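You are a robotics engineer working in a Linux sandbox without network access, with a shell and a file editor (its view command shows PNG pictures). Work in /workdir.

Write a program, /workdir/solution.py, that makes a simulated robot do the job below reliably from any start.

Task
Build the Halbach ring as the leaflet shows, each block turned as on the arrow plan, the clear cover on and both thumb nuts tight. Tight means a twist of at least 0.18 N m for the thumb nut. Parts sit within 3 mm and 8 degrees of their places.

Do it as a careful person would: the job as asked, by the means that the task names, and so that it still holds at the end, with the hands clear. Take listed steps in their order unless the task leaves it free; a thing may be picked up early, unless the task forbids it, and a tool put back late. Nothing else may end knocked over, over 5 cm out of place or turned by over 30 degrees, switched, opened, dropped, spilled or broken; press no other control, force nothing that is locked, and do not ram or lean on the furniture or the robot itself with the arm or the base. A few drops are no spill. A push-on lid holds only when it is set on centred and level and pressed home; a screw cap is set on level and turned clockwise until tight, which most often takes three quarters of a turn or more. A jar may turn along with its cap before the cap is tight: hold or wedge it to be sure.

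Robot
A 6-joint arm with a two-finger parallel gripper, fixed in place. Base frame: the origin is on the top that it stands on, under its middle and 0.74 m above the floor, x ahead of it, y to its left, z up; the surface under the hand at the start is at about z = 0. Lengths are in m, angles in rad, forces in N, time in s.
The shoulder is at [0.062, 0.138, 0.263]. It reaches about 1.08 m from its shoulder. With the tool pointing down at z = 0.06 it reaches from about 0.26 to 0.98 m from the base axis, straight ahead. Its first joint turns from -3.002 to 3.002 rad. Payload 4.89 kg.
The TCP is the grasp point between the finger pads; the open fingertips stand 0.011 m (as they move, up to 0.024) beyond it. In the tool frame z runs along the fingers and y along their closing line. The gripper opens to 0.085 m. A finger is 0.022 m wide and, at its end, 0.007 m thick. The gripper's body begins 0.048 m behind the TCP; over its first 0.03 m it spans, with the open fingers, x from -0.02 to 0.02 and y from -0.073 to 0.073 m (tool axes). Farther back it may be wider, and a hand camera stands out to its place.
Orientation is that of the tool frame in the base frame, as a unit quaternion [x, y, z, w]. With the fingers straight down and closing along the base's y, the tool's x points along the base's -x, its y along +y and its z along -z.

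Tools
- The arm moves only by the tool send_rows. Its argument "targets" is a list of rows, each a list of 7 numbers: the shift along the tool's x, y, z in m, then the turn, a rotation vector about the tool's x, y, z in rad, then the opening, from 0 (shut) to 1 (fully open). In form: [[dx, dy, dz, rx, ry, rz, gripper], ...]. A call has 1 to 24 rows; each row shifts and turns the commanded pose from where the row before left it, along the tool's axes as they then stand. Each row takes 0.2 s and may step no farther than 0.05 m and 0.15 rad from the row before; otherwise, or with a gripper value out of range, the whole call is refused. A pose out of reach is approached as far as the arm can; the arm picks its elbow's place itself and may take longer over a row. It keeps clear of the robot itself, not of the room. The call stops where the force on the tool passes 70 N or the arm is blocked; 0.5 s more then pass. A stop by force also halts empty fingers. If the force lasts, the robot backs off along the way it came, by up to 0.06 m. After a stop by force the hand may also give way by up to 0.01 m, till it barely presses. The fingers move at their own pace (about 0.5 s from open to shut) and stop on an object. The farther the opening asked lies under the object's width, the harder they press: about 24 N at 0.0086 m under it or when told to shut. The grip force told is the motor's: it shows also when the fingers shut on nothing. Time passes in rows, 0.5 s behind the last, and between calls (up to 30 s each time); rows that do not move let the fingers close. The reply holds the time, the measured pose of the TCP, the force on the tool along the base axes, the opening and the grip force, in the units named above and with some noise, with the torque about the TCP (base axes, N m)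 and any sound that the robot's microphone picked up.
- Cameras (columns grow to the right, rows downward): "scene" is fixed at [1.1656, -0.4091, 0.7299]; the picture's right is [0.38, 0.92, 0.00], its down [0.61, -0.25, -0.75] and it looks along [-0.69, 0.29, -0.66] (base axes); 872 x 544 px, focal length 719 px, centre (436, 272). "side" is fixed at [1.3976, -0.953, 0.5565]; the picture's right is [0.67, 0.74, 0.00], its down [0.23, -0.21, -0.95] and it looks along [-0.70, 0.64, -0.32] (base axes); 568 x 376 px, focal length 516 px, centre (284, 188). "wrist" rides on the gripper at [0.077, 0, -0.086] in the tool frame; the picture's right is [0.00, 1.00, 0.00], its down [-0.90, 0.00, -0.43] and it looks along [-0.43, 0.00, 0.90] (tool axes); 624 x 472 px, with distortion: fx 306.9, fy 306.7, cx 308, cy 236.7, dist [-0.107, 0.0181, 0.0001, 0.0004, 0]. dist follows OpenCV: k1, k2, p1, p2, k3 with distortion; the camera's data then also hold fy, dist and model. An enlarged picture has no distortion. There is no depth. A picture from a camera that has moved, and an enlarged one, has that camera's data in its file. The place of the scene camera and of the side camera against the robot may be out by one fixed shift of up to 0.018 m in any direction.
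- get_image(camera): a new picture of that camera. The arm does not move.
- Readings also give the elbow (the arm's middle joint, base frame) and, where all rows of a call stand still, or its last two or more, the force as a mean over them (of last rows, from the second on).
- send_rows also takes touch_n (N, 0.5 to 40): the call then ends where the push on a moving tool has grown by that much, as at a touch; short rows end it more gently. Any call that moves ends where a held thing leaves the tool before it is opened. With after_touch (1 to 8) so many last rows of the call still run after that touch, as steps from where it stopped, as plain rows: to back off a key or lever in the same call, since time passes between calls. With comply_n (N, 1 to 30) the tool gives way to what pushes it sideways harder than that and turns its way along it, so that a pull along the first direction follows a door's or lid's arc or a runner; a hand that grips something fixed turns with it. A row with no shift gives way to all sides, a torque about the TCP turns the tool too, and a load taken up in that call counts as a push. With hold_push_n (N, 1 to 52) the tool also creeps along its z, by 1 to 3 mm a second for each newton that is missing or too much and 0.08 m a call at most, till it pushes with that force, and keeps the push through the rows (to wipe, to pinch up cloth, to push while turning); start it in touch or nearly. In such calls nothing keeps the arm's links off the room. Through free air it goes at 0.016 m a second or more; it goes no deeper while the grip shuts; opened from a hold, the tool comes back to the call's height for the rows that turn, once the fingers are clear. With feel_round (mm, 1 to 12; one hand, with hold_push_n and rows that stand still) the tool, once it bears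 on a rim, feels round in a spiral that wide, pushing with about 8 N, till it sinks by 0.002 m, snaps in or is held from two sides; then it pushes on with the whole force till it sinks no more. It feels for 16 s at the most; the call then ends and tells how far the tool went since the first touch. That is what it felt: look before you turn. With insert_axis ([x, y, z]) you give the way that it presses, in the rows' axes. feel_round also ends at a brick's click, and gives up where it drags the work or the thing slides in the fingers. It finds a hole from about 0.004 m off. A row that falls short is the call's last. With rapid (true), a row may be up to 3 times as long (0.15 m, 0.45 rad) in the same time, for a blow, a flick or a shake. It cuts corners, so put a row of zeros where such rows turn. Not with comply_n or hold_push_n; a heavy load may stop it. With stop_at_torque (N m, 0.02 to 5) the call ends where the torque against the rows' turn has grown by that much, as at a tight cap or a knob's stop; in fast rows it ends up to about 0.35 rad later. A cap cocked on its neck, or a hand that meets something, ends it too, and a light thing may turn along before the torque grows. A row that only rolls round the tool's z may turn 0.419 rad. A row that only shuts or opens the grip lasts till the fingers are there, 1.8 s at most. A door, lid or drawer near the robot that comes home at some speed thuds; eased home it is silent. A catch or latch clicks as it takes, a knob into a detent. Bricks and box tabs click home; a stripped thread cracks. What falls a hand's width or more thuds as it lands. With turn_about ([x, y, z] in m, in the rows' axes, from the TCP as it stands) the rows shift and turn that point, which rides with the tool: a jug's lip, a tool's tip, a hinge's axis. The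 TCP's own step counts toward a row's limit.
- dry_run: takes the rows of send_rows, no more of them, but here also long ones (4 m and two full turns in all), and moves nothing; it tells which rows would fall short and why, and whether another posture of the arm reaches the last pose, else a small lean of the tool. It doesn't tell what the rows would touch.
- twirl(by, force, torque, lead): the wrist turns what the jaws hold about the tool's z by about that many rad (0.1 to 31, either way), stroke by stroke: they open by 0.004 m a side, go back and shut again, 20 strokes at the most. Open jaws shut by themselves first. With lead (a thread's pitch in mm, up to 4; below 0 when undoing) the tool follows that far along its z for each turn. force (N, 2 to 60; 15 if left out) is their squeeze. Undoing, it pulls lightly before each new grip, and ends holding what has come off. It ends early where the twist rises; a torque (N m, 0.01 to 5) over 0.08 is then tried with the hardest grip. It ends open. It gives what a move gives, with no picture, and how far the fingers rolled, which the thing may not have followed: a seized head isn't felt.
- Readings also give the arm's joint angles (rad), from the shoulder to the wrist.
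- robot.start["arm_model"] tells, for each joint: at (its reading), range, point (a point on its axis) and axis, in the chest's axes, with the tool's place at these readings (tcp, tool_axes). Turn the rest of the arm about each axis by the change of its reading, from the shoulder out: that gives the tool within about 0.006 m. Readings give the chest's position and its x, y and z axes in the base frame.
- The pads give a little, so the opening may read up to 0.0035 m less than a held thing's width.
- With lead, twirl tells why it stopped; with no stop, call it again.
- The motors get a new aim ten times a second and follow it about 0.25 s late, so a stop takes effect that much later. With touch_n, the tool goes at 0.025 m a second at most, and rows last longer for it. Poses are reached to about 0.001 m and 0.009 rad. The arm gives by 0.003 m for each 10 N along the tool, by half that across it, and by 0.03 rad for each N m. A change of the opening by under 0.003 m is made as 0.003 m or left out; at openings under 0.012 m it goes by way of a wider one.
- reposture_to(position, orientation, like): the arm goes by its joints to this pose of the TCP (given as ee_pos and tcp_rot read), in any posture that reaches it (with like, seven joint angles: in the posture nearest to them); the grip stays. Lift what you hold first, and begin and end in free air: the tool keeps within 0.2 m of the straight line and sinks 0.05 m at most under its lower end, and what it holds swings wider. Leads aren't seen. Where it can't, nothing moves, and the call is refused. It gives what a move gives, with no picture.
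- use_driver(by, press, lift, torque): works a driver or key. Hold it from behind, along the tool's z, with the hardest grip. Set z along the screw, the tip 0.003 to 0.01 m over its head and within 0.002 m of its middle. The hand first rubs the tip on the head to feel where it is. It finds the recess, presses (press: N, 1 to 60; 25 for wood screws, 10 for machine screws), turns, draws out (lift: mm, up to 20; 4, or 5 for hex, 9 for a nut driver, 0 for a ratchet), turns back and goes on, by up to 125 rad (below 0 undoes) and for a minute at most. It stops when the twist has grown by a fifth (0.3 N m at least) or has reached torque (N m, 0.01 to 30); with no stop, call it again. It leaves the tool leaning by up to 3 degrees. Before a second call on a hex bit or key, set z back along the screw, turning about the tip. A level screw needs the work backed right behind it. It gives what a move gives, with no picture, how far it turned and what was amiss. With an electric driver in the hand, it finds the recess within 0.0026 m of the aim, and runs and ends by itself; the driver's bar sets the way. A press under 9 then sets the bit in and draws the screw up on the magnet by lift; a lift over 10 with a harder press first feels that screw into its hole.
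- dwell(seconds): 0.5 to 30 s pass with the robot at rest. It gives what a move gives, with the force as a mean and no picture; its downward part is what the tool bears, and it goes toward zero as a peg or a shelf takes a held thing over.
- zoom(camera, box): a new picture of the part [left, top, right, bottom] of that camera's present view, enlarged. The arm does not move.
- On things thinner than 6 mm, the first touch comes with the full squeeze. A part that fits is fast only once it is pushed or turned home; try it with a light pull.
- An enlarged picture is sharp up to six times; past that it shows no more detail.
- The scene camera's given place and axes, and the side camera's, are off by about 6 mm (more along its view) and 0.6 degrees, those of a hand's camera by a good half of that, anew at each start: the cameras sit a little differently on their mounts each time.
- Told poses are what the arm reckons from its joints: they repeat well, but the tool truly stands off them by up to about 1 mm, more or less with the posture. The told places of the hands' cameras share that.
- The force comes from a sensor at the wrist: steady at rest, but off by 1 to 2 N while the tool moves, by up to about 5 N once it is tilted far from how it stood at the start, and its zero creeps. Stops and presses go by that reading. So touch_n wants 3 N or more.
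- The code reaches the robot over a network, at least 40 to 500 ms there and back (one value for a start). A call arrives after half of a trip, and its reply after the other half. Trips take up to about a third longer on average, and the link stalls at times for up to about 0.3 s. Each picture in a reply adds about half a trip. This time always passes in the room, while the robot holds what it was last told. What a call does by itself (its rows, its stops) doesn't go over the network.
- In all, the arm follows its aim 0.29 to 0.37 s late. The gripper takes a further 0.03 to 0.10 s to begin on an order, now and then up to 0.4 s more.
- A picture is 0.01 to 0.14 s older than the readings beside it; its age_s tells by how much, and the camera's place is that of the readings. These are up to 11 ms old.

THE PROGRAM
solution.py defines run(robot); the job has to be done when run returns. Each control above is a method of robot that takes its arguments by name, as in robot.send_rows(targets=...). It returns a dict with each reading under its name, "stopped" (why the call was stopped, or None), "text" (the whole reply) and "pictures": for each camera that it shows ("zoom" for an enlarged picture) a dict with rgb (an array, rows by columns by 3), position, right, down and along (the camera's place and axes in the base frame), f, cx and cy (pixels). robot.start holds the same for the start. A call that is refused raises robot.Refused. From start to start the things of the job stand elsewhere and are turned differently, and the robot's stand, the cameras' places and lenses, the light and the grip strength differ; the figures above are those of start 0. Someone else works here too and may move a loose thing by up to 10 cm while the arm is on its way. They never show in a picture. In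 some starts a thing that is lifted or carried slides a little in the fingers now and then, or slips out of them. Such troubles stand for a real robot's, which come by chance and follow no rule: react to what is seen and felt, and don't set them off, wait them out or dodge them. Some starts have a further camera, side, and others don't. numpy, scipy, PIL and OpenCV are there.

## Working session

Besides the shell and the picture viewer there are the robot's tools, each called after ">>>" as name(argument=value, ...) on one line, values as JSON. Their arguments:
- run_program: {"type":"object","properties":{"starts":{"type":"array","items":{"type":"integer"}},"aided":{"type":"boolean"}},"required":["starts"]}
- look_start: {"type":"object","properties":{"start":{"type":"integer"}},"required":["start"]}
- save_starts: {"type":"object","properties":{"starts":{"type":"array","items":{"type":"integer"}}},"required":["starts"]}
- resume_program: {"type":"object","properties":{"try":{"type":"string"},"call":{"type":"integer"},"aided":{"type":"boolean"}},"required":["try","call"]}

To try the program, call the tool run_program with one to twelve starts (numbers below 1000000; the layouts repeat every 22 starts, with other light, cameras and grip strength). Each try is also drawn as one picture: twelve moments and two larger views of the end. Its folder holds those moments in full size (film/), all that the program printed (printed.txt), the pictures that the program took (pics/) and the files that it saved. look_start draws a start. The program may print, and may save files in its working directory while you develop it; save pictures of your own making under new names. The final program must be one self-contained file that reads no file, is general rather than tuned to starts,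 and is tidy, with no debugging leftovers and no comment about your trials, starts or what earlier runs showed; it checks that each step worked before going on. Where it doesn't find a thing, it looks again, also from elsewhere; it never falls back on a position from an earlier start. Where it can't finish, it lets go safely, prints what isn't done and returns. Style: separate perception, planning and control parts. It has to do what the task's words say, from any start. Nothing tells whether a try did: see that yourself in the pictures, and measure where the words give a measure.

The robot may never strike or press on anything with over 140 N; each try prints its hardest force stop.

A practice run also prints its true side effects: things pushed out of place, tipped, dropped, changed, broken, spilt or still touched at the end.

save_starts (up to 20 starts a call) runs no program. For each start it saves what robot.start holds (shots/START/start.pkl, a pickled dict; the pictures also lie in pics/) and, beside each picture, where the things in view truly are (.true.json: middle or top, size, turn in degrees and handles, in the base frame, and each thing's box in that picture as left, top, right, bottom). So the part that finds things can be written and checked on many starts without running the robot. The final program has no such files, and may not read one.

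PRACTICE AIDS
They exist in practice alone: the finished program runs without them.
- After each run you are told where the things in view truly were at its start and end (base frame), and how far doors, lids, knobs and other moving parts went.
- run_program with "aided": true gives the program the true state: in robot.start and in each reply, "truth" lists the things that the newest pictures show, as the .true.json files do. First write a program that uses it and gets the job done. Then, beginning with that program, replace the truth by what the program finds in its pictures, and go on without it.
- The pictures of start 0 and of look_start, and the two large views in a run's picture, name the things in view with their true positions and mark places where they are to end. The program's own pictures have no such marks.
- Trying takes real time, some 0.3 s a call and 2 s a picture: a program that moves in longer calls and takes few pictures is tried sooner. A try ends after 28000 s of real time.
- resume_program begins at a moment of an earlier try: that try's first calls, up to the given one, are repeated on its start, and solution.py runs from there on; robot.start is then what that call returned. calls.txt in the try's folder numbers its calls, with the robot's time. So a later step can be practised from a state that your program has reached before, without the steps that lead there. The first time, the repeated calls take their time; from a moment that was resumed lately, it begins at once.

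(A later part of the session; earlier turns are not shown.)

```bash
cd /workdir; sed -n 1,380p src/d_control.py
```

```text
# ======================================================================================
# Control
# ======================================================================================

FAST_ROLL, SLOW_ROLL = 0.41, 0.06


class Trouble(Exception):
    """A step did not work; the message tells what was seen or felt."""


class Hand:
    """The arm, the gripper and the hand camera, in terms of poses."""

    def __init__(self, robot):
        self.robot = robot
        self.reading = robot.start
        self.aim = self.pose
        self.opening = min(self.gap, FULL_GAP)
        self.lens = robot.start["pictures"]["wrist"]
        self.told_mount = self.mount = inverse(self.pose) @ told_camera(self.lens)
        self.gains = 1.0
        self.held = None
        self.held_width = 0.0

    @property
    def pose(self):
        return rigid(self.reading["ee_pos"], Rotation.from_quat(self.reading["tcp_rot"]).as_rotvec())

    @property
    def gap(self):
        return self.reading["finger_gap"]

    def rows(self, poses, longest=0.048):
        rows, last = [], self.aim
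        for pose in poses:
            step = inverse(last) @ pose
            shift, turn = step[:3, 3], turn_of(step)
            count = int(np.ceil(max(np.linalg.norm(shift) / longest, np.linalg.norm(turn) / 0.148, 0.5)))
            for done in np.arange(count) / count:
                rows.append([*(shift @ rigid(turn=done * turn)[:3, :3] / count), *(turn / count)])
            last = pose
        return rows

    def send(self, rows, **options):
        """Runs rows and keeps track of the commanded pose; returns why they were stopped, if they were."""
        stopped = None
        for first in range(0, len(rows), 24):
            batch = rows[first:first + 24]
            targets = [[*map(float, row), float(np.clip(self.opening / FULL_GAP, 0, 1))] for row in batch]
            self.reading = self.robot.send_rows(targets=targets, **options)
            stopped = self.reading["stopped"]
            for row in batch:
                self.aim = self.aim @ rigid(row[:3], row[3:])
            pushing = "hold_push_n" in options
            distance, angle = apart(self.aim, self.pose)
            if not stopped and ("out of reach" in self.reading["text"] or not pushing and (distance > 0.012 or angle > 0.07)):
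                stopped = "the arm fell short of its aim"
            miss = inverse(self.aim) @ self.pose
            trust = 1.0 if stopped or pushing else 0.2
            self.aim = self.aim @ rigid(trust * miss[:3, 3], trust * turn_of(miss))
            if self.held is not None and self.gap < self.held_width - 0.006:
                kind, self.held = self.held.kind, None
                raise Trouble(f"the {kind} slipped out of the fingers")
            if stopped:
                break
        return stopped

    def move(self, poses):
        stopped = self.send(self.rows(poses))
        if stopped:
            raise Trouble(f"a move was stopped: {stopped}")

    def move_exactly(self, goal):
        self.move([goal])
        if np.linalg.norm((self.pose - goal)[:2, 3]) > 0.0007:
            self.move([goal @ inverse(self.pose) @ self.aim])

    def creep(self, goal, touch=4.0):
        """Moves slowly towards a pose; returns whether something was touched on the way."""
        return bool(self.send(self.rows([goal], longest=0.004), touch_n=touch))

    def feel(self, radius, push):
        """Feels round for a hole below the held part and presses the part in."""
        self.send([np.zeros(6)] * 5, hold_push_n=push, feel_round=radius, insert_axis=(-self.aim[2, :3]).tolist())

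    def roll(self, angle, step, **options):
        """Turns the tool about its own axis; returns whether it was stopped by the torque."""
        count = int(abs(angle) / step) + 1
        stopped = self.send([np.r_[np.zeros(5), angle / count]] * count, **options)
        if stopped and "torque" not in stopped:
            raise Trouble(f"a turn was stopped: {stopped}")
        return bool(stopped)

    def set_gap(self, gap):
        self.opening = gap
        self.send([np.zeros(6)])

    def squeeze(self, width):
        """Closes hard on something; returns whether the fingers stopped at its width."""
        self.set_gap(width - 0.011)
        return -0.004 < self.gap - width < 0.003

    def reaches(self, poses):
        """Whether the robot's own check lets the tool go through the poses."""
        steps = inverse(np.array([self.aim, *poses[:-1]])) @ poses
        rows = [[*map(float, step[:3, 3]), *map(float, turn_of(step)), min(self.opening / FULL_GAP, 1.0)] for step in steps]
        return "fall short" not in self.robot.dry_run(targets=rows)["text"]

    def balls(self):
        """Balls round the fingers and a small held part, in the base frame."""
        balls = hand_balls(self.gap)
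        if self.held is not None and self.held.kind != "cover":
            balls = np.r_[balls, [[*self.held.pose[:3, 3], 0.02]]]
        return np.c_[carry(self.pose, balls[:, :3]), balls[:, 3]]

    def look(self, points=None):
        """A picture from the hand camera: all that it sees, or enlarged round some points."""
        size = np.array(self.lens["rgb"].shape[1::-1])
        box = np.r_[0, 0, size]
        if points is not None:
            local = carry(inverse(self.pose @ self.mount), points)
            flat = np.clip(local[:, :2] / np.maximum(local[:, 2:], 1e-3), -1.3, 1.3)
            square = (flat ** 2).sum(1, keepdims=True)
            k1, k2 = self.lens.get("dist", (0, 0))[:2]
            pixels = flat * (1 + k1 * square + k2 * square ** 2) * self.lens["f"] + (self.lens["cx"], self.lens["cy"])
            half = size * np.clip((np.ptp(pixels, axis=0) / size).max(), 1 / 6, 1) / 2
            middle = np.clip((pixels.min(0) + pixels.max(0)) / 2, half, size - half)
            box = np.r_[middle - half, middle + half]
        picture = self.robot.zoom(camera="wrist", box=np.rint(box).astype(int).tolist())["pictures"]["zoom"]
        tool = told_camera(picture) @ inverse(self.told_mount)
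        tool[:3, 3] = self.reading["ee_pos"]
        return View(picture, tool @ self.mount, self.gains, tool)


def around(pose, radius):
    """Points that frame a ball round a pose."""
    return pose[:3, 3] + radius * np.r_[np.eye(3), -np.eye(3), unit(grid(*[(-1, 1)] * 3))]


class Job:
    """Surveys the bench, then fits and checks one part after the other."""

    def __init__(self, robot):
        self.robot = robot
        self.hand = Hand(robot)
        self.world = World()
        self.threaded = None

    # ---- Moving about ----

    def route_to(self, goal, gap=None, beyond=()):
        """The rows' poses on a clear way to a goal, with a pause at each corner, or None."""
        hand = self.hand
        legs = plan_route(self.world, hand.aim, goal, max(gap or 0, hand.gap), hand.held)
        if legs is None:
            return None
        poses, last = [], hand.aim
        for leg in legs:
            if max(apart(last, leg[-1])) > 0.001:
                poses += [*leg[(len(leg) + 1) % 2::2], leg[-1]]
                last = leg[-1]
        poses = poses[:-1] or [goal]
        checked = [*poses[::-(len(poses) // 20 + 1)][::-1], *beyond]
        return poses if posture(np.array(checked)).ease.min() > 0.03 or hand.reaches(checked) else None

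    def try_travel(self, goal, gap=None):
        """Goes to a pose; returns whether there was a clear way."""
        poses = self.route_to(goal, gap)
        if poses is not None:
            self.hand.opening = gap or self.hand.opening
            self.hand.move(poses)
        return poses is not None

    def travel(self, goal, gap=None):
        if not self.try_travel(goal, gap):
            raise Trouble("there is no clear way for the arm")

    def look_at(self, point, height, gap=None):
        """Goes where the hand camera sees a point; returns whether there is such a place."""
        tool = plan_look(self.world, self.hand.aim, point, height, gap or self.hand.gap)
        return tool is not None and self.try_travel(tool, gap)

    def sweep_bench(self, middle):
        """Pictures from above of one stretch of the bench after the other, outwards from a point."""
        spots = grid(*[np.arange(-2, 3) * 0.26] * 2, [0]) + (*middle[:2], 0)
        spots = spots[self.within(spots)]
        for spot in sorted(spots, key=lambda spot: np.linalg.norm(spot[:2] - middle[:2])):
            if self.look_at(spot, SURVEY_HEIGHT, FULL_GAP):
                yield self.hand.look()

    def fixed_views(self):
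        for name in self.robot.start["pictures"]:
            if name != "wrist":
                picture = self.robot.get_image(camera=name)["pictures"][name]
                yield View(picture, told_camera(picture))

    def within(self, points):
        """Whether places belong to the part of the bench on which the job is done."""
        near = np.linalg.norm(points[..., :2] - ARM_AXIS, axis=-1) < 1.05
        if self.world.base is not None:
            near &= np.linalg.norm(points[..., :2] - self.world.base[:2, 3], axis=-1) < 0.7
        return near & (np.linalg.norm(points[..., :2] - ARM_AXIS, axis=-1) > 0.11)

    # ---- Survey ----

    def survey(self):
        """Finds the base and the boards, calibrates the hand camera, reads the plan and maps the parts."""
        hand, world = self.hand, self.world
        hand.opening = FULL_GAP
        hand.move([raised(hand.aim, max(SURVEY_HEIGHT - hand.aim[2, 3], 0))])
        self.note_boards(list(self.fixed_views()), find_base_too=True)
        if world.base is None:
            self.search_base()
        for _ in range(3):
            views = self.calibrate_camera()
            if views:
                break
        else:
            raise Trouble("the hand camera could not be calibrated on the base")
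        self.inspect_boards(views)
        world.known_ground = list(carry(world.base, rectangle(PLATE_MIDDLE, PLATE_HALF))[:, :2])
        for view in views:
            self.note_parts(view)
        world.known_ground += [part.pose[:2, 3] for part in world.loose]

    def note_boards(self, views, find_base_too=False):
        """Takes each board from the view that shows it best; returns the boards that no view showed well."""
        world, unsure = self.world, []
        for name, finder in (("plan", find_plan), ("leaflet", find_leaflet)):
            rating, pose = max((finder(view) for view in views), key=lambda found: found[0], default=(0, None))
            if rating > 0.7:
                world.boards[name] = pose
            if rating < 0.8:
                unsure.append(name)
        if find_base_too:
            rating, pose = max((find_base(view, world.board_list()) for view in views), key=lambda found: found[0], default=(0, None))
            world.base = pose if rating > 0.6 else None
        return unsure

    def search_base(self):
        """Looks for the base from above, first where it was last and then over the whole bench."""
        world = self.world
        for view in self.sweep_bench((self.hand.aim if world.base is None else world.base)[:3, 3]):
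            if not world.boards:
                self.note_boards([view])
            rating, pose = find_base(view, world.board_list())
            if rating > 0.45 and fit_edges(view, base_edges([]), pose, ANYHOW, 0.004)[1] > 0.4:
                world.base = pose
                return
        raise Trouble("the ring base was not found")

    def sight_base(self, view):
        """The base's pose in the camera's frame, trusting nothing of the camera's place, or None."""
        rating, pose = find_base(view, self.world.board_list())
        if rating < 0.6:
            return None
        pose, share = fit_edges(view, base_edges(range(8)), pose, (0.01, 0.01, 0.01, 0.015, 0.015, 0.03), 0.005,
                                hidden=view.behind(self.hand.balls()))
        self.world.base = level(*pose[:2, 3], 0, yaw_of(pose))
        return inverse(view.camera) @ pose if share > 0.5 else None

    def calibrate_camera(self):
        """Views the base from all round at two heights; returns the high views, or none if they disagree."""
        hand, world = self.hand, self.world
        high_rolls = np.array([-2.3, -0.8, 0.8, 2.3]) * (1 if posture(hand.aim).roll < 0 else -1)
        stations = [(SURVEY_HEIGHT, roll) for roll in high_rolls] + [(0.15, roll) for roll in high_rolls[-1] * np.array([0.9, 0, -0.9])]
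        sightings, high_views = [], []
        for height, roll in stations:
            if height < SURVEY_HEIGHT and len(high_views) == len(sightings):
                self.note_boards(high_views)
            tool = level(*world.base[:2, 3], height) @ DOWN
            tool = tool @ level(yaw=roll - posture(tool).roll) @ level(-0.02)
            if world.clearance(tool, FULL_GAP) < 0.01 or not self.try_travel(tool):
                continue
            view = hand.look()
            seen = self.sight_base(view)
            if seen is not None:
                sightings.append((view.tool, seen))
                high_views += [view] * (height == SURVEY_HEIGHT)
        if len(sightings) < 4:
            self.search_base()
            return []
        mount, base, misfit = calibrate(sightings, hand.told_mount, world.base)
        if misfit > 0.004:
            return []
        hand.mount, world.base = mount, base
        views = [View(view.picture, view.tool @ mount) for view in high_views]
        hand.gains = np.median([grey_gains(view, base) for view in views], axis=0)
        return [View(view.picture, view.camera, hand.gains) for view in views]

    def inspect_boards(self, views):
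        """Makes sure of both boards, going to look at them if need be, and reads the arrows off the plan."""
        world = self.world

        def read(some_views):
            for view in some_views:
                rating, plan = find_plan(view)
                arrows, plainness = read_plan(view, plan) if rating > 0.7 else (None, 0)
                if plainness > 0.4:
                    world.arrows = arrows
                    return

        unsure = self.note_boards(views)
        read(views)
        for name in ("plan", "leaflet"):
            wanted = name in unsure or name == "plan" and world.arrows is None
            if wanted and name in world.boards and self.look_at(carry(board_face(world.boards[name]), Y[None] * 0.13)[0], SURVEY_HEIGHT):
                view = self.hand.look()
                self.note_boards([view])
                read([view])
        if world.arrows is None:
            read(self.fixed_views())
        if world.arrows is None or len(world.boards) < 2:
            for view in self.sweep_bench(world.base[:3, 3]):
                self.note_boards([view])
                read([view])
                if world.arrows is not None and len(world.boards) == 2:
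                    break
        if world.arrows is None:
            raise Trouble("the arrow plan could not be read")

    # ---- Keeping the map up to date ----

    def note_parts(self, view, near=None, radius=0.15):
        """Adds the loose parts that a view shows, all or those near a pose, and drops those that are gone."""
        world = self.world

        def within(points):
            close = True if near is None else np.linalg.norm(points[..., :2] - near[:2, 3], axis=-1) < radius
            return self.within(points) & close

        found = []
        built = world.built()
        if self.hand.held is not None:
            built.append(Part(self.hand.held.kind, self.hand.pose @ self.hand.held.pose))
        for kind in ("block", "nut"):
            if world.missing(kind):
                found += find_solids(view, kind, world.base, world.board_list(), built, within)
        if not any(part.kind == "cover" for part in built):
            found += filter(None, [find_cover(view, world.base, world.board_list(), within)])
        for part in list(world.loose):
            spot = part.pose[:3, 3]
            bare = view.read(view.pale, around(part.pose, 0.004)).min() > 0.7 and not behind_board(view, world.board_list(), spot)
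            if part.kind != "cover" and bare and within(spot) and part.range > 0:
                world.loose.remove(part)
        for part in found:
            if part.range > 0.33 and not world.on_base(part):
                part.pose = standing(part)
            same = [old for old in world.loose
                    if old.kind == part.kind and across(old.pose, part.pose) < (0.14 if part.kind == "cover" else 0.02)]
            if all(old.range > part.range or across(old.pose, part.pose) > 0.012 for old in same):
                world.loose = [old for old in world.loose if old not in same] + [part]

    def track_base(self, view):
        """Measures the base in a view; returns whether it showed where it was expected."""
        world = self.world
        blocks = [[*(part.pose[:3, 3] + 0.008 * Z), 0.014] for part in world.built() if part.kind != "cover"]
        hidden = view.behind([*self.hand.balls(), *np.reshape(blocks, (-1, 4))])
        pose, share = fit_edges(view, base_edges(world.missing("block")), world.base,
                                (0.002, 0.002, 0.0002, 0.001, 0.001, 0.015), 0.003, hidden=hidden)
        if share > 0.5:
            world.base = level(*pose[:2, 3], 0, yaw_of(pose))
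        return share > 0.5

    def locate_base(self):
        """A view of the whole base, in which its place was measured anew."""
        world = self.world
        for height in (0.17, 0.24, SURVEY_HEIGHT, None):
            if height is None:
                self.search_base()
            if not self.look_at(world.base[:3, 3] + RING_TOP * Z, height or 0.2):
                continue
            view = self.hand.look()
            if self.track_base(view):
                return view
            rating, pose = find_base(view, world.board_list())
            if rating > 0.45:
                world.base = pose
                if self.track_base(view):
```

```bash
cd /workdir; sed -n 381,724p src/d_control.py; cat dev/tail.py; cat tmp/ed.py tmp/h.py dev/lg.sh
```

```text
                    return view
        raise Trouble("the ring base could not be measured")

    def search_parts(self, kind):
        """Looks for a loose part with the fixed cameras, and failing that all over the bench."""
        for view in itertools.chain(self.fixed_views(), self.sweep_bench(self.world.base[:3, 3])):
            if view.tool is None:
                rating, seen = find_base(view, self.world.board_list())
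                if rating < 0.6 or across(seen, self.world.base) > 0.08:
                    continue
                view = View(view.picture, self.world.base @ inverse(seen) @ view.camera, grey_gains(view, seen))
            self.note_parts(view)
            if self.world.has_lead(kind):
                return

    # ---- Taking and setting down ----

    def choose_part(self, kind):
        """The next part to take: one that lies on the base, else the nearest that is easy to take."""
        world, start = self.world, self.hand.aim
        if not world.has_lead(kind):
            self.search_parts(kind)
        parts = [part for part in world.loose if part.kind == kind]
        if not parts:
            raise Trouble(f"no loose {kind} was found")
        return min(parts, key=lambda part: (world.doubt(part) // 2, not world.on_base(part), part.range > 0.7,
                                            not direct_grasps(world, start, part), across(part.pose, start)))

    def choose_grasp(self, part):
        """The best grasp on a part that the arm can get to, and the way there."""
        world, hand = self.world, self.hand
        for planner in (direct_grasps, shifting_grasps):
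            for grasp in planner(world, hand.aim, part)[:20]:
                poses = self.route_to(grasp.hover, grasp.gap, [grasp.tool])
                if poses is not None:
                    return grasp, poses
        return None, None

    def inspect(self, part):
        """Looks at a part from where the hand is; returns it as measured now, or None if it is gone."""
        world = self.world
        view = self.hand.look()
        world.loose.remove(part)
        self.note_parts(view, part.pose)
        near = [other for other in world.loose if other.kind == part.kind and across(other.pose, part.pose) < 0.03]
        if not near:
            world.failures += [part.pose] * 2
            return None
        rough = min(near, key=lambda other: across(other.pose, part.pose))
        part, share = measure_loose(view, rough, world.base)
        world.loose[world.loose.index(rough)] = part
        return part

    def take(self, kind):
        """Ends holding a part in a grasp that suits a seat; a part that lies badly is first set down anew."""
        hand, world = self.hand, self.world
        part = None
        for _ in range(16):
            measured = part is not None
            part = part or self.choose_part(kind)
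            grasp, poses = self.choose_grasp(part)
            if grasp is None:
                if measured or not self.look_at(part.pose[:3, 3], 0.17):
                    world.failures += [part.pose] * 2
                    raise Trouble(f"there is no way to grasp the {kind} at {np.round(part.pose[:2, 3], 2)}")
                part = self.inspect(part)
                continue
            distance, angle = apart(hand.aim, grasp.hover)
            hand.opening = grasp.gap
            if not measured or distance > 0.025 or angle > 0.5:
                hand.move(poses)
                part = self.inspect(part)
                continue
            self.close_on(part, grasp)
            if grasp.rest is None:
                return
            part = self.set_down(grasp.rest)
        raise Trouble(f"no {kind} could be taken")

    def close_on(self, part, grasp):
        hand = self.hand
        self.world.failures.append(part.pose)
        hand.move([grasp.hover, grasp.tool @ level(z=-0.028)])
        if hand.creep(grasp.tool) and apart(hand.pose, grasp.tool)[0] > 0.003:
            raise Trouble(f"the fingers touched something before they were round the {part.kind}")
        if not hand.squeeze(grasp.width):
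            raise Trouble(f"the fingers closed to {hand.gap:.3f} m, which is not the {part.kind}'s width")
        self.world.failures.pop()
        self.world.loose.remove(part)
        hand.held, hand.held_width = Part(part.kind, inverse(grasp.tool) @ part.pose), grasp.width

    def check_hold(self, view=None):
        """Measures where the held part sits in the fingers."""
        hand = self.hand
        if view is None:
            view = hand.look(around(hand.pose @ hand.held.pose, 0.12 if hand.held.kind == "cover" else 0.03))
        pose, share = measure_held(view, hand.held, view.behind(hand.balls()))
        if share > 0.35:
            hand.held.pose = pose
        return share > 0.35

    def let_go(self):
        """Opens the fingers and draws them off the part."""
        hand = self.hand
        part, hand.held = hand.held, None
        hand.set_gap(max(hand.gap, hand.held_width) + RELEASE_PLAY)
        hand.move([hand.aim @ level(z=-STANDOFF)])
        return part

    def set_down(self, rest):
        """Puts the held part on a free place of the table, and looks at it there."""
        hand, world = self.hand, self.world
        gap = hand.held_width + RELEASE_PLAY
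        goal = plan_set_down(world, hand.aim, hand.held, rest, gap)
        if goal is None:
            raise Trouble(f"there is no free place for the {hand.held.kind}")
        place = goal @ hand.held.pose
        self.travel(raised(goal, 0.06))
        self.check_hold()
        corrected = place @ inverse(hand.held.pose)
        if world.clearance(raised(corrected, 0.002), gap) > 0:
            goal = corrected
        hand.move([raised(goal, 0.012)])
        hand.creep(raised(goal, -0.004), touch=3.0)
        part = Part(self.let_go().kind, place, 0.2)
        world.loose.append(part)
        return self.inspect(part)

    # ---- Fitting ----

    def bring_over_seat(self):
        """Carries the held part over a seat and measures both; returns the seat's index and pose."""
        hand, world = self.hand, self.world
        kind = hand.held.kind
        for _ in range(3):
            choice = choose_seat(world, hand.aim, hand.held)
            if choice is None:
                raise Trouble(f"no seat can be reached with the {kind} as it is held")
            index, seat = choice
            on_base = inverse(world.base) @ seat
            self.travel(raised(seat, HANDLING[kind].hover) @ inverse(hand.held.pose))
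            view = hand.look()
            if not self.track_base(view):
                self.locate_base()
                continue
            if not self.check_hold(view if kind == "cover" else None):
                raise Trouble(f"the {kind} could not be made out in the fingers")
            seat = world.base @ on_base
            goal = seat @ inverse(hand.held.pose)
            if tilt_of(goal) > HANDLING[kind].lean or world.clearance(raised(goal, 0.004), hand.held_width) < 0:
                raise Trouble(f"the {kind} has slid too far in the fingers")
            return index, seat
        raise Trouble("the base does not show from over the seat")

    def lower_onto(self, seat):
        """Lowers the held part into a seat, feeling for the way in if need be; returns whether it went in."""
        hand = self.hand
        way = HANDLING[hand.held.kind]
        goal = seat @ inverse(hand.held.pose)
        hand.move([raised(goal, max(hand.aim[2, 3] - goal[2, 3], way.entry + 0.004))])
        hand.move_exactly(raised(goal, way.entry + 0.004))
        hand.creep(raised(goal, -0.002))
        if hand.pose[2, 3] - goal[2, 3] > way.home:
            hand.feel(radius=3, push=8)
        return hand.pose[2, 3] - goal[2, 3] < way.home

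    def place(self, kind):
        """Takes a part and brings it into a seat, still holding it; returns the seat's index."""
        self.take(kind)
        for _ in range(3):
            index, seat = self.bring_over_seat()
            if self.lower_onto(seat) and (kind != "nut" or self.start_thread()):
                return index
            self.hand.move([raised(self.hand.aim, HANDLING[kind].hover)])
        raise Trouble(f"the {kind} did not go into its seat")

    def fit(self, kind):
        """Builds one more part in, and checks it."""
        if kind != "nut":
            index = self.place(kind)
        else:
            if self.threaded is None:
                self.threaded = self.place(kind)
            else:
                self.return_to_nut(self.threaded)
            index = self.threaded
            self.tighten(index)
        self.let_go()
        self.world.done.add((kind, index))
        self.check_seated(kind, index)
        self.threaded = None

    def is_seated(self, view, kind, index):
        seat = self.world.seat(kind, index)
        pose, shows = measure_seated(view, kind, seat, self.world.base, view.behind(self.hand.balls()))
        distance, angle = apart(seat, pose)
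        return shows and distance < 0.0025 and angle < np.radians(6)

    def check_seated(self, kind, index):
        """Looks whether a part is in its seat, from where the hand is and if need be from elsewhere."""
        hand, world = self.hand, self.world
        seat = world.seat(kind, index)
        if kind == "block" and self.is_seated(hand.look(around(seat, 0.03)), kind, index):
            return
        for _ in range(2):
            view = self.locate_base()
            if kind != "cover":
                view = hand.look(around(world.seat(kind, index), 0.03))
            if self.is_seated(view, kind, index):
                return
        world.done.remove((kind, index))
        raise Trouble(f"the {kind} is not seen in its seat")

    def check_blocks(self):
        """Looks over all pockets once more, and opens again those whose block is not as planned."""
        self.locate_base()
        view = self.hand.look(circle(self.world.base[:2, 3], RING_RADIUS, POST_TOP))
        for index in range(PART_COUNTS["block"]):
            if not self.is_seated(view, "block", index):
                self.check_seated("block", index)

    # ---- Thumb nuts ----

    def start_thread(self):
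        """Turns the held nut onto its stud; returns whether it then resists a light pull."""
        hand, world = self.hand, self.world
        stud = level(*(hand.pose @ hand.held.pose)[:2, 3])
        tools = stud @ level(yaw=-np.arange(1, 41) * 0.14) @ inverse(stud) @ hand.aim
        free = (world.clearance(raised(tools, 0.002), hand.held_width) > 0) & (posture(tools).roll > posture(hand.aim).roll)
        count = np.argmin(np.r_[free, False])
        hand.send(hand.rows(tools[:count]), hold_push_n=4, stop_at_torque=0.12)
        return hand.creep(raised(hand.aim, 0.005), touch=4.0)

    def return_to_nut(self, index):
        """Brings the open fingers back round a nut that is on its stud."""
        hand, world = self.hand, self.world
        self.locate_base()
        way = HANDLING["nut"]
        tool = plan_strokes(world, raised(world.seat("nut", index), 0.002), 0.0)[0]
        if tool is None:
            raise Trouble("there is no room to turn the nut")
        self.travel(raised(tool, 0.03), way.width + way.play)
        if hand.creep(tool):
            raise Trouble("the fingers touched something before they were round the nut")

    def grip_anew(self, nut):
        """Opens, winds the wrist back and grips the nut again; returns how far it can then be turned."""
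        hand = self.hand
        width = HANDLING["nut"].width
        start, span = plan_strokes(self.world, nut, posture(hand.aim).roll)
        if span < 0.5:
            raise Trouble("there is no room to turn the nut")
        hand.set_gap(width + RELEASE_PLAY)
        hand.roll(posture(start).roll - posture(hand.aim).roll, FAST_ROLL)
        hand.move([start])
        if not hand.squeeze(width):
            self.threaded = None
            raise Trouble("the nut is not on its stud")
        return span

    def tighten(self, index):
        """Runs the nut down stroke by stroke, feels that it bears the twist asked for, and pulls it up."""
        hand = self.hand
        hand.held = None
        seat = self.world.seat("nut", index)
        turned = 0.0

        def nut():
            return raised(seat, max(NUT_TRAVEL - THREAD_PITCH * turned / (2 * np.pi), 0))

        for _ in range(40):
            span = self.grip_anew(nut())
            start = posture(hand.aim).roll
            resists = hand.roll(span, FAST_ROLL, stop_at_torque=0.12)
            turned += posture(hand.aim).roll - start
            if resists:
                span = self.grip_anew(nut())
                if hand.roll(min(span / 2, 1.4), SLOW_ROLL, stop_at_torque=TIGHT_TORQUE + 0.015):
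                    hand.roll(min(span / 2, 2.0), 2 * SLOW_ROLL)
                    return
            if THREAD_PITCH * turned / (2 * np.pi) > 2 * NUT_TRAVEL:
                break
        raise Trouble("the nut does not come tight")

    # ---- The whole job ----

    def free_hand(self):
        """Puts down what the hand holds, or else draws the fingers out from among the things."""
        hand = self.hand
        if hand.held is not None:
            self.set_down(rest_poses(hand.held.kind)[0][0])
        elif hand.aim[2, 3] < CRUISE_HEIGHT:
            hand.set_gap(max(hand.opening, hand.gap + RELEASE_PLAY))
            hand.move([hand.aim @ level(z=-STANDOFF)])

    def recover(self):
        """Frees the hand and looks at what a setback has left."""
        spot = self.hand.aim[:3, 3] * (1, 1, 0)
        self.free_hand()
        if self.look_at(spot, 0.24, FULL_GAP):
            self.note_parts(self.hand.look())

    def build(self):
        world = self.world
        for kind in PART_COUNTS:
            setbacks = 0
            while world.missing(kind):
                try:
                    if setbacks:
                        self.recover()
                    self.fit(kind)
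                    if kind == "block" and not world.missing(kind):
                        self.check_blocks()
                    setbacks = 0
                except Trouble as trouble:
                    print(f"Setback: {trouble}.")
                    setbacks += 1
                    if setbacks > 6:
                        raise
            world.loose = [part for part in world.loose if part.kind != kind]

    def withdraw(self):
        """Leaves the hand empty, open and well above the work."""
        hand = self.hand
        try:
            self.free_hand()
            self.travel(raised(hand.aim, max(0.25 - hand.aim[2, 3], 0)), FULL_GAP)
        except (Trouble, self.robot.Refused) as trouble:
            print(f"The hand could not be withdrawn: {trouble}.")

    def report(self):
        missing = [f"{len(self.world.missing(kind))} {kind}(s)" for kind in PART_COUNTS if self.world.missing(kind)]
        print(f"Not done: {', '.join(missing)} still to be fitted." if missing else "The ring is built and both nuts are tight.")


def run(robot):
    job = Job(robot)
    try:
        job.survey()
        job.build()
    except (Trouble, robot.Refused) as trouble:
        print(f"Giving up: {trouble}.")
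    job.withdraw()
    job.report()


# ---- development tail ----
import time as _time, pickle as _pickle, os as _os, traceback as _tb, builtins as _bi
np.set_printoptions(suppress=True, precision=2, linewidth=200)
_log = open("log.txt", "w", buffering=1)
_S = dict(n=0, pic=0, t=0, job=None)
def L(*a): _bi.print("%3d %5.0f %4.0f" % (_S["n"], _S["t"], _time.process_time()), *a, file=_log)
def print(*a): L("PRINT", *a); _bi.print(*a)
def P(T):
    if T is None: return "None"
    return "[%.1f %.1f %.1f y%.1f t%.1f]" % (*T[:3, 3] * 1000, np.degrees(yaw_of(T)), np.degrees(np.arccos(np.clip(T[2, 2], -1, 1))))
def _f(x):
    if isinstance(x, np.ndarray): return P(x) if x.shape == (4, 4) else (str(x) if x.size < 9 else "arr%s" % (x.shape,))
    if isinstance(x, Part): return x.kind + P(x.pose)
    if isinstance(x, Grasp): return "grasp" + P(x.tool) + ("" if x.rest is None else "SHIFT" + P(x.rest))
    if isinstance(x, (tuple, list)): return "(" + " ".join(map(_f, x[:9])) + ")" if not (len(x) and isinstance(x[0], np.ndarray) and len(x) > 3) else "n%d" % len(x)
    if isinstance(x, (float, np.floating)): return "%.4g" % x
    if isinstance(x, (View, Job, World, Hand)) or callable(x): return ""
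    return str(x)
def _wrap(owner, name, args=True, enter=False):
    get = (lambda: owner[name]) if isinstance(owner, dict) else (lambda: getattr(owner, name))
    fn = get()
    def w(*a, **k):
        if enter: L(">", name, *map(_f, a))
        r = fn(*a, **k)
        if not enter or r is not None: L(" ", name, *(map(_f, a) if args and not enter else ()), "->", _f(r))
        return r
    owner.__setitem__(name, w) if isinstance(owner, dict) else setattr(owner, name, w)
for _n in "calibrate find_plan find_leaflet find_base read_plan".split(): _wrap(globals(), _n, False)
for _n in "measure_loose measure_held measure_seated".split(): _wrap(globals(), _n)
for _n in "choose_grasp track_base sight_base is_seated".split(): _wrap(Job, _n)
for _n in "fit return_to_nut set_down recover locate_base search_parts search_base lower_onto start_thread tighten check_blocks".split(): _wrap(Job, _n, enter=True)
_wrap(Hand, "reaches", False)
_fe = fit_edges
def fit_edges(view, edges, pose, *a, **k):
    r = _fe(view, edges, pose, *a, **k)
    if len(edges) > 150 and any(edges is e for e in EDGES.values()) is False: L("    base fit", P(r[0]), "%.2f" % r[1])
    return r
_np = Job.note_parts
def _note(self, view, *a, **k):
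    _np(self, view, *a, **k); L("  map", " ".join("%s(%.0f,%.0f%s)" % (p.kind[0], *p.pose[:2, 3] * 1000, "" if p.pose[2, 2] > .95 and p.pose[2, 3] < .02 else ",z%.0f,t%.0f" % (p.pose[2, 3] * 1000, np.degrees(np.arccos(p.pose[2, 2])))) for p in self.world.loose))
Job.note_parts = _note
_look = Hand.look
def _lk(self, points=None):
    v = _look(self, points); _S["pic"] += 1
    _pickle.dump(dict(picture={k: x for k, x in v.picture.items()}, camera=v.camera, gains=self.gains, tool=v.tool, gap=self.gap, held=None if self.held is None else (self.held.kind, self.held.pose), base=_S["job"].world.base, done=set(_S["job"].world.done)), open("view%03d.pkl" % _S["n"], "wb"))
    return v
Hand.look = _lk
def _state(job):
    w, h = job.world, job.hand
    return dict(world={**w.__dict__, "loose": [p.__dict__ for p in w.loose]}, hand={**{k: v for k, v in h.__dict__.items() if k not in ("robot", "reading", "lens")}, "held": h.held and h.held.__dict__, "lens": {**h.lens, "rgb": np.zeros((472, 624, 0))}})
class _Robot:
    def __init__(s, r): s.r = r; s.start = r.start; s.Refused = r.Refused
    def __getattr__(s, name):
        def call(**k):
            if _S["job"] is not None: _pickle.dump((_S["n"], _state(_S["job"])), _states); _states.flush()
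            r = getattr(s.r, name)(**k); _S["n"] += 1; _S["t"] = r.get("t", _S["t"])
            if "ee_pos" in r:
                o = {a: b for a, b in k.items() if a not in ("targets", "insert_axis")}
                L("      ", name, len(k.get("targets", [])), o or "", np.array(r["ee_pos"]) * 1000, "q7 %.2f" % r["joint angles"][6], "F", r["ft_force"], "Tz", r["ft_torque"][2], "gap", r["finger_gap"], r["grasp_force"], (r["stopped"] or "")[:90], *[l[:150] for l in r["text"].split("\n") if "out of reach" in l or "heard" in l or "sound" in l or "microph" in l], r.get("sound", "") or r.get("sounds", ""))
            elif name == "dry_run": L("       dry", r["text"][:150].replace("\n", " "))
            else: L("      ", name)
            return r
        return call
_states = open("states.pkl", "wb")
_init = Job.__init__
def _ji(self, robot): _init(self, robot); _S["job"] = self
Job.__init__ = _ji
def restore(robot, folder, n):
    f = open("/workdir/runs/%s/states.pkl" % folder, "rb")
    while True:
        k, st = _pickle.load(f)
        if k == n: break
    job = Job.__new__(Job); job.robot = robot; job.world = World(); job.hand = Hand.__new__(Hand); job.threaded = None
    job.world.__dict__.update(st["world"]); job.world.loose = [Part(**p) for p in st["world"]["loose"]]
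    job.hand.__dict__.update(st["hand"]); job.hand.held = st["hand"]["held"] and Part(**st["hand"]["held"]); job.hand.robot = robot; job.hand.reading = robot.start
    _S["job"] = job; _S["n"] = n
    return job
_run = run
def _judge(robot):
    th = {}
    for c in robot.start["pictures"]:
        t = robot.get_image(camera=c).get("truth")
        if t is None: return
        for x in (t["things"] if isinstance(t, dict) else t): th[x["name"], tuple(x["centre"])] = x
    by = lambda n: [x for x in th.values() if x["name"] == n]
    if not by("ring base"): return _bi.print("JUDGE no base")
    b = by("ring base")[0]; base = level(*b["centre"][:2], 0, np.radians(b["yaw"])) @ level(0, .01)
    def off(x, p): return np.linalg.norm(carry(base, np.array([p]))[0] - x["centre"])
    e = []
    for x in by("arrow block"):
        k = np.argmin([off(x, (*p, .03)) for p in POCKETS])
        e.append((off(x, (*POCKETS[k], .03)) * 1000, abs(np.degrees(wrapped(np.radians(x["yaw"] + 90 - b["yaw"]) - 2 * POCKET_ANGLES[k] + np.pi / 2)))))
    e = np.array(e).reshape(-1, 2)
    _bi.print("JUDGE blocks ok %d/%d worst %s cover %s nuts %s" % (((e[:, 0] < 3) & (e[:, 1] < 8)).sum(), len(e), e.max(0, initial=0).round(1), [float(round(off(x, (0, 0, .06)) * 1000, 1)) for x in by("clear cover")],
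              [(float(round(min(off(x, (*p, .059)) for p in POSTS) * 1000, 1)), x["centre"][2]) for x in by("thumb nut")]))
def run(robot):
    try: (globals().get("experiment") or _run)(_Robot(robot)); _judge(robot)
    except SystemExit: L("exit")
    except Exception: L(_tb.format_exc()); raise
A='/workdir/src/a_head.py'; B='/workdir/src/b_see.py'; C='/workdir/src/c_plan.py'; D='/workdir/src/d_control.py'; T='/workdir/dev/tail.py'
def sub(path, old, new, count=1):
    s=open(path).read(); assert old in s, (path, old); open(path,'w').write(s.replace(old,new,count))
def between(path, a, b, new):
    s=open(path).read(); i=s.index(a); j=s.index(b,i+1) if b else len(s); open(path,'w').write(s[:i]+new+s[j:])
import sys,pickle,glob,time; sys.path[:0]=['/workdir/dev','/workdir/tmp']
from sol import *
from mont import mont
np.set_printoptions(suppress=True, precision=3, linewidth=200)
def P(T):
    if T is None: return "None"
    return "[%.1f %.1f %.1f y%.1f t%.1f]" % (*T[:3, 3] * 1000, np.degrees(yaw_of(T)), np.degrees(np.arccos(np.clip(T[2, 2], -1, 1))))
def load(run,n):
    d=pickle.load(open('/workdir/runs/%s/view%03d.pkl'%(run,n),'rb')); v=View(d['picture'],d['camera'],d['gains'],d['tool']); v.d=d; return v
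def state(run,n):
    f=open('/workdir/runs/%s/states.pkl'%run,'rb')
    while True:
        k,st=pickle.load(f)
        if k>=n: break
    w=World(); w.__dict__.update(st['world']); w.loose=[Part(**p) for p in st['world']['loose']]
    h=st['hand']; h['held']=h['held'] and Part(**h['held'])
    return w,h
def bgr(v): return np.ascontiguousarray(np.clip(v.rgb,0,255).astype(np.uint8)[...,::-1])
def dots(im,v,pts,c=(0,255,0),k=1):
    for p in v.project(pts):
        if np.all(abs(p)<1e4): cv2.circle(im,(int((p[0]+.5)*k*16-8),int((p[1]+.5)*k*16-8)),16,c,-1,cv2.LINE_AA,4)
    return im
def overlay(v,kind,pose,k=1,c=(0,255,0),im=None):
    if im is None: im=cv2.resize(bgr(v),None,fx=k,fy=k,interpolation=cv2.INTER_CUBIC)
    rows=turned_rows(EDGES[kind],pose); used=(unit(v.eye-rows[:,0])*rows[:,2]).sum(1)>.05
    return dots(im,v,rows[used,0],c,k)
#!/bin/bash
# lg.sh run from to [width]
awk -v a=$2 -v b=$3 '$1>=a && $1<=b' /workdir/runs/$1/log.txt | sed 's/; the commanded pose.*//; s/  */ /g' | cut -c1-${4:-230}
```

```bash
cd /workdir; ls runs | tail -20; grep -n "measure_seated nut\|is_seated nut\|PRINT" runs/018*/log.txt | sed 's/  */ /g' | cut -c1-200 | head -90
```

```text
011_start2
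011_start3
011_start6
013_start13
014_start13
015_start13
016_start0
016_start1
016_start2
016_start3
017_start2
017_start29
018_start2
018_start3
018_start4
018_start5
018_start6
018_start7
018_start8
018_start9
runs/018_start2/log.txt:93: 27 54 11 PRINT Setback: the block slipped out of the fingers.
runs/018_start2/log.txt:321:154 251 24 PRINT Setback: the block slipped out of the fingers.
runs/018_start2/log.txt:675:364 617 33 PRINT Setback: the nut is not seen in its seat.
runs/018_start2/log.txt:722:389 650 33 PRINT Setback: the nut is not seen in its seat.
runs/018_start2/log.txt:769:414 682 34 PRINT Setback: the nut is not seen in its seat.
runs/018_start2/log.txt:816:439 715 35 PRINT Setback: the nut is not seen in its seat.
runs/018_start2/log.txt:863:464 749 35 PRINT Setback: the nut is not seen in its seat.
runs/018_start2/log.txt:910:489 782 36 PRINT Setback: the nut is not seen in its seat.
runs/018_start2/log.txt:957:514 815 37 PRINT Setback: the nut is not seen in its seat.
runs/018_start2/log.txt:958:514 815 37 PRINT Giving up: the nut is not seen in its seat.
runs/018_start2/log.txt:960:515 818 37 PRINT Not done: 1 nut(s) still to be fitted.
runs/018_start3/log.txt:285:134 202 17 PRINT Setback: the block slipped out of the fingers.
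runs/018_start3/log.txt:556:299 489 25 PRINT The ring is built and both nuts are tight.
runs/018_start4/log.txt:448:224 372 23 PRINT Setback: there is no way to grasp the nut at [ 0.41 -0.04].
runs/018_start4/log.txt:613:336 573 31 PRINT The ring is built and both nuts are tight.
runs/018_start5/log.txt:437:219 347 18 PRINT Setback: the nut is not seen in its seat.
runs/018_start5/log.txt:484:244 377 18 PRINT Setback: the nut is not seen in its seat.
runs/018_start5/log.txt:531:269 407 19 PRINT Setback: the nut is not seen in its seat.
runs/018_start5/log.txt:578:294 436 20 PRINT Setback: the nut is not seen in its seat.
runs/018_start5/log.txt:625:319 466 21 PRINT Setback: the nut is not seen in its seat.
runs/018_start5/log.txt:672:344 495 21 PRINT Setback: the nut is not seen in its seat.
runs/018_start5/log.txt:719:369 525 22 PRINT Setback: the nut is not seen in its seat.
runs/018_start5/log.txt:720:369 525 22 PRINT Giving up: the nut is not seen in its seat.
runs/018_start5/log.txt:722:370 526 22 PRINT Not done: 2 nut(s) still to be fitted.
runs/018_start6/log.txt:145: 55 86 15 PRINT Setback: the fingers closed to 0.010 m, which is not the block's width.
runs/018_start6/log.txt:542:290 471 29 PRINT The ring is built and both nuts are tight.
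runs/018_start7/log.txt:545:296 502 27 PRINT The ring is built and both nuts are tight.
runs/018_start8/log.txt:343:179 271 32 PRINT Setback: no block could be taken.
runs/018_start8/log.txt:596:335 494 53 PRINT Setback: no block could be taken.
runs/018_start8/log.txt:849:491 722 76 PRINT Setback: no block could be taken.
runs/018_start8/log.txt:1102:647 950 97 PRINT Setback: no block could be taken.
runs/018_start8/log.txt:1355:803 1175 118 PRINT Setback: no block could be taken.
runs/018_start8/log.txt:1608:959 1397 137 PRINT Setback: no block could be taken.
runs/018_start8/log.txt:1861:1115 1620 156 PRINT Setback: no block could be taken.
runs/018_start8/log.txt:1862:1115 1620 156 PRINT Giving up: no block could be taken.
runs/018_start8/log.txt:1866:1118 1624 156 PRINT Not done: 7 block(s), 1 cover(s), 2 nut(s) still to be fitted.
runs/018_start9/log.txt:94: 27 56 16 PRINT Setback: the fingers closed to 0.010 m, which is not the block's width.
runs/018_start9/log.txt:568:304 490 34 PRINT The ring is built and both nuts are tight.
```

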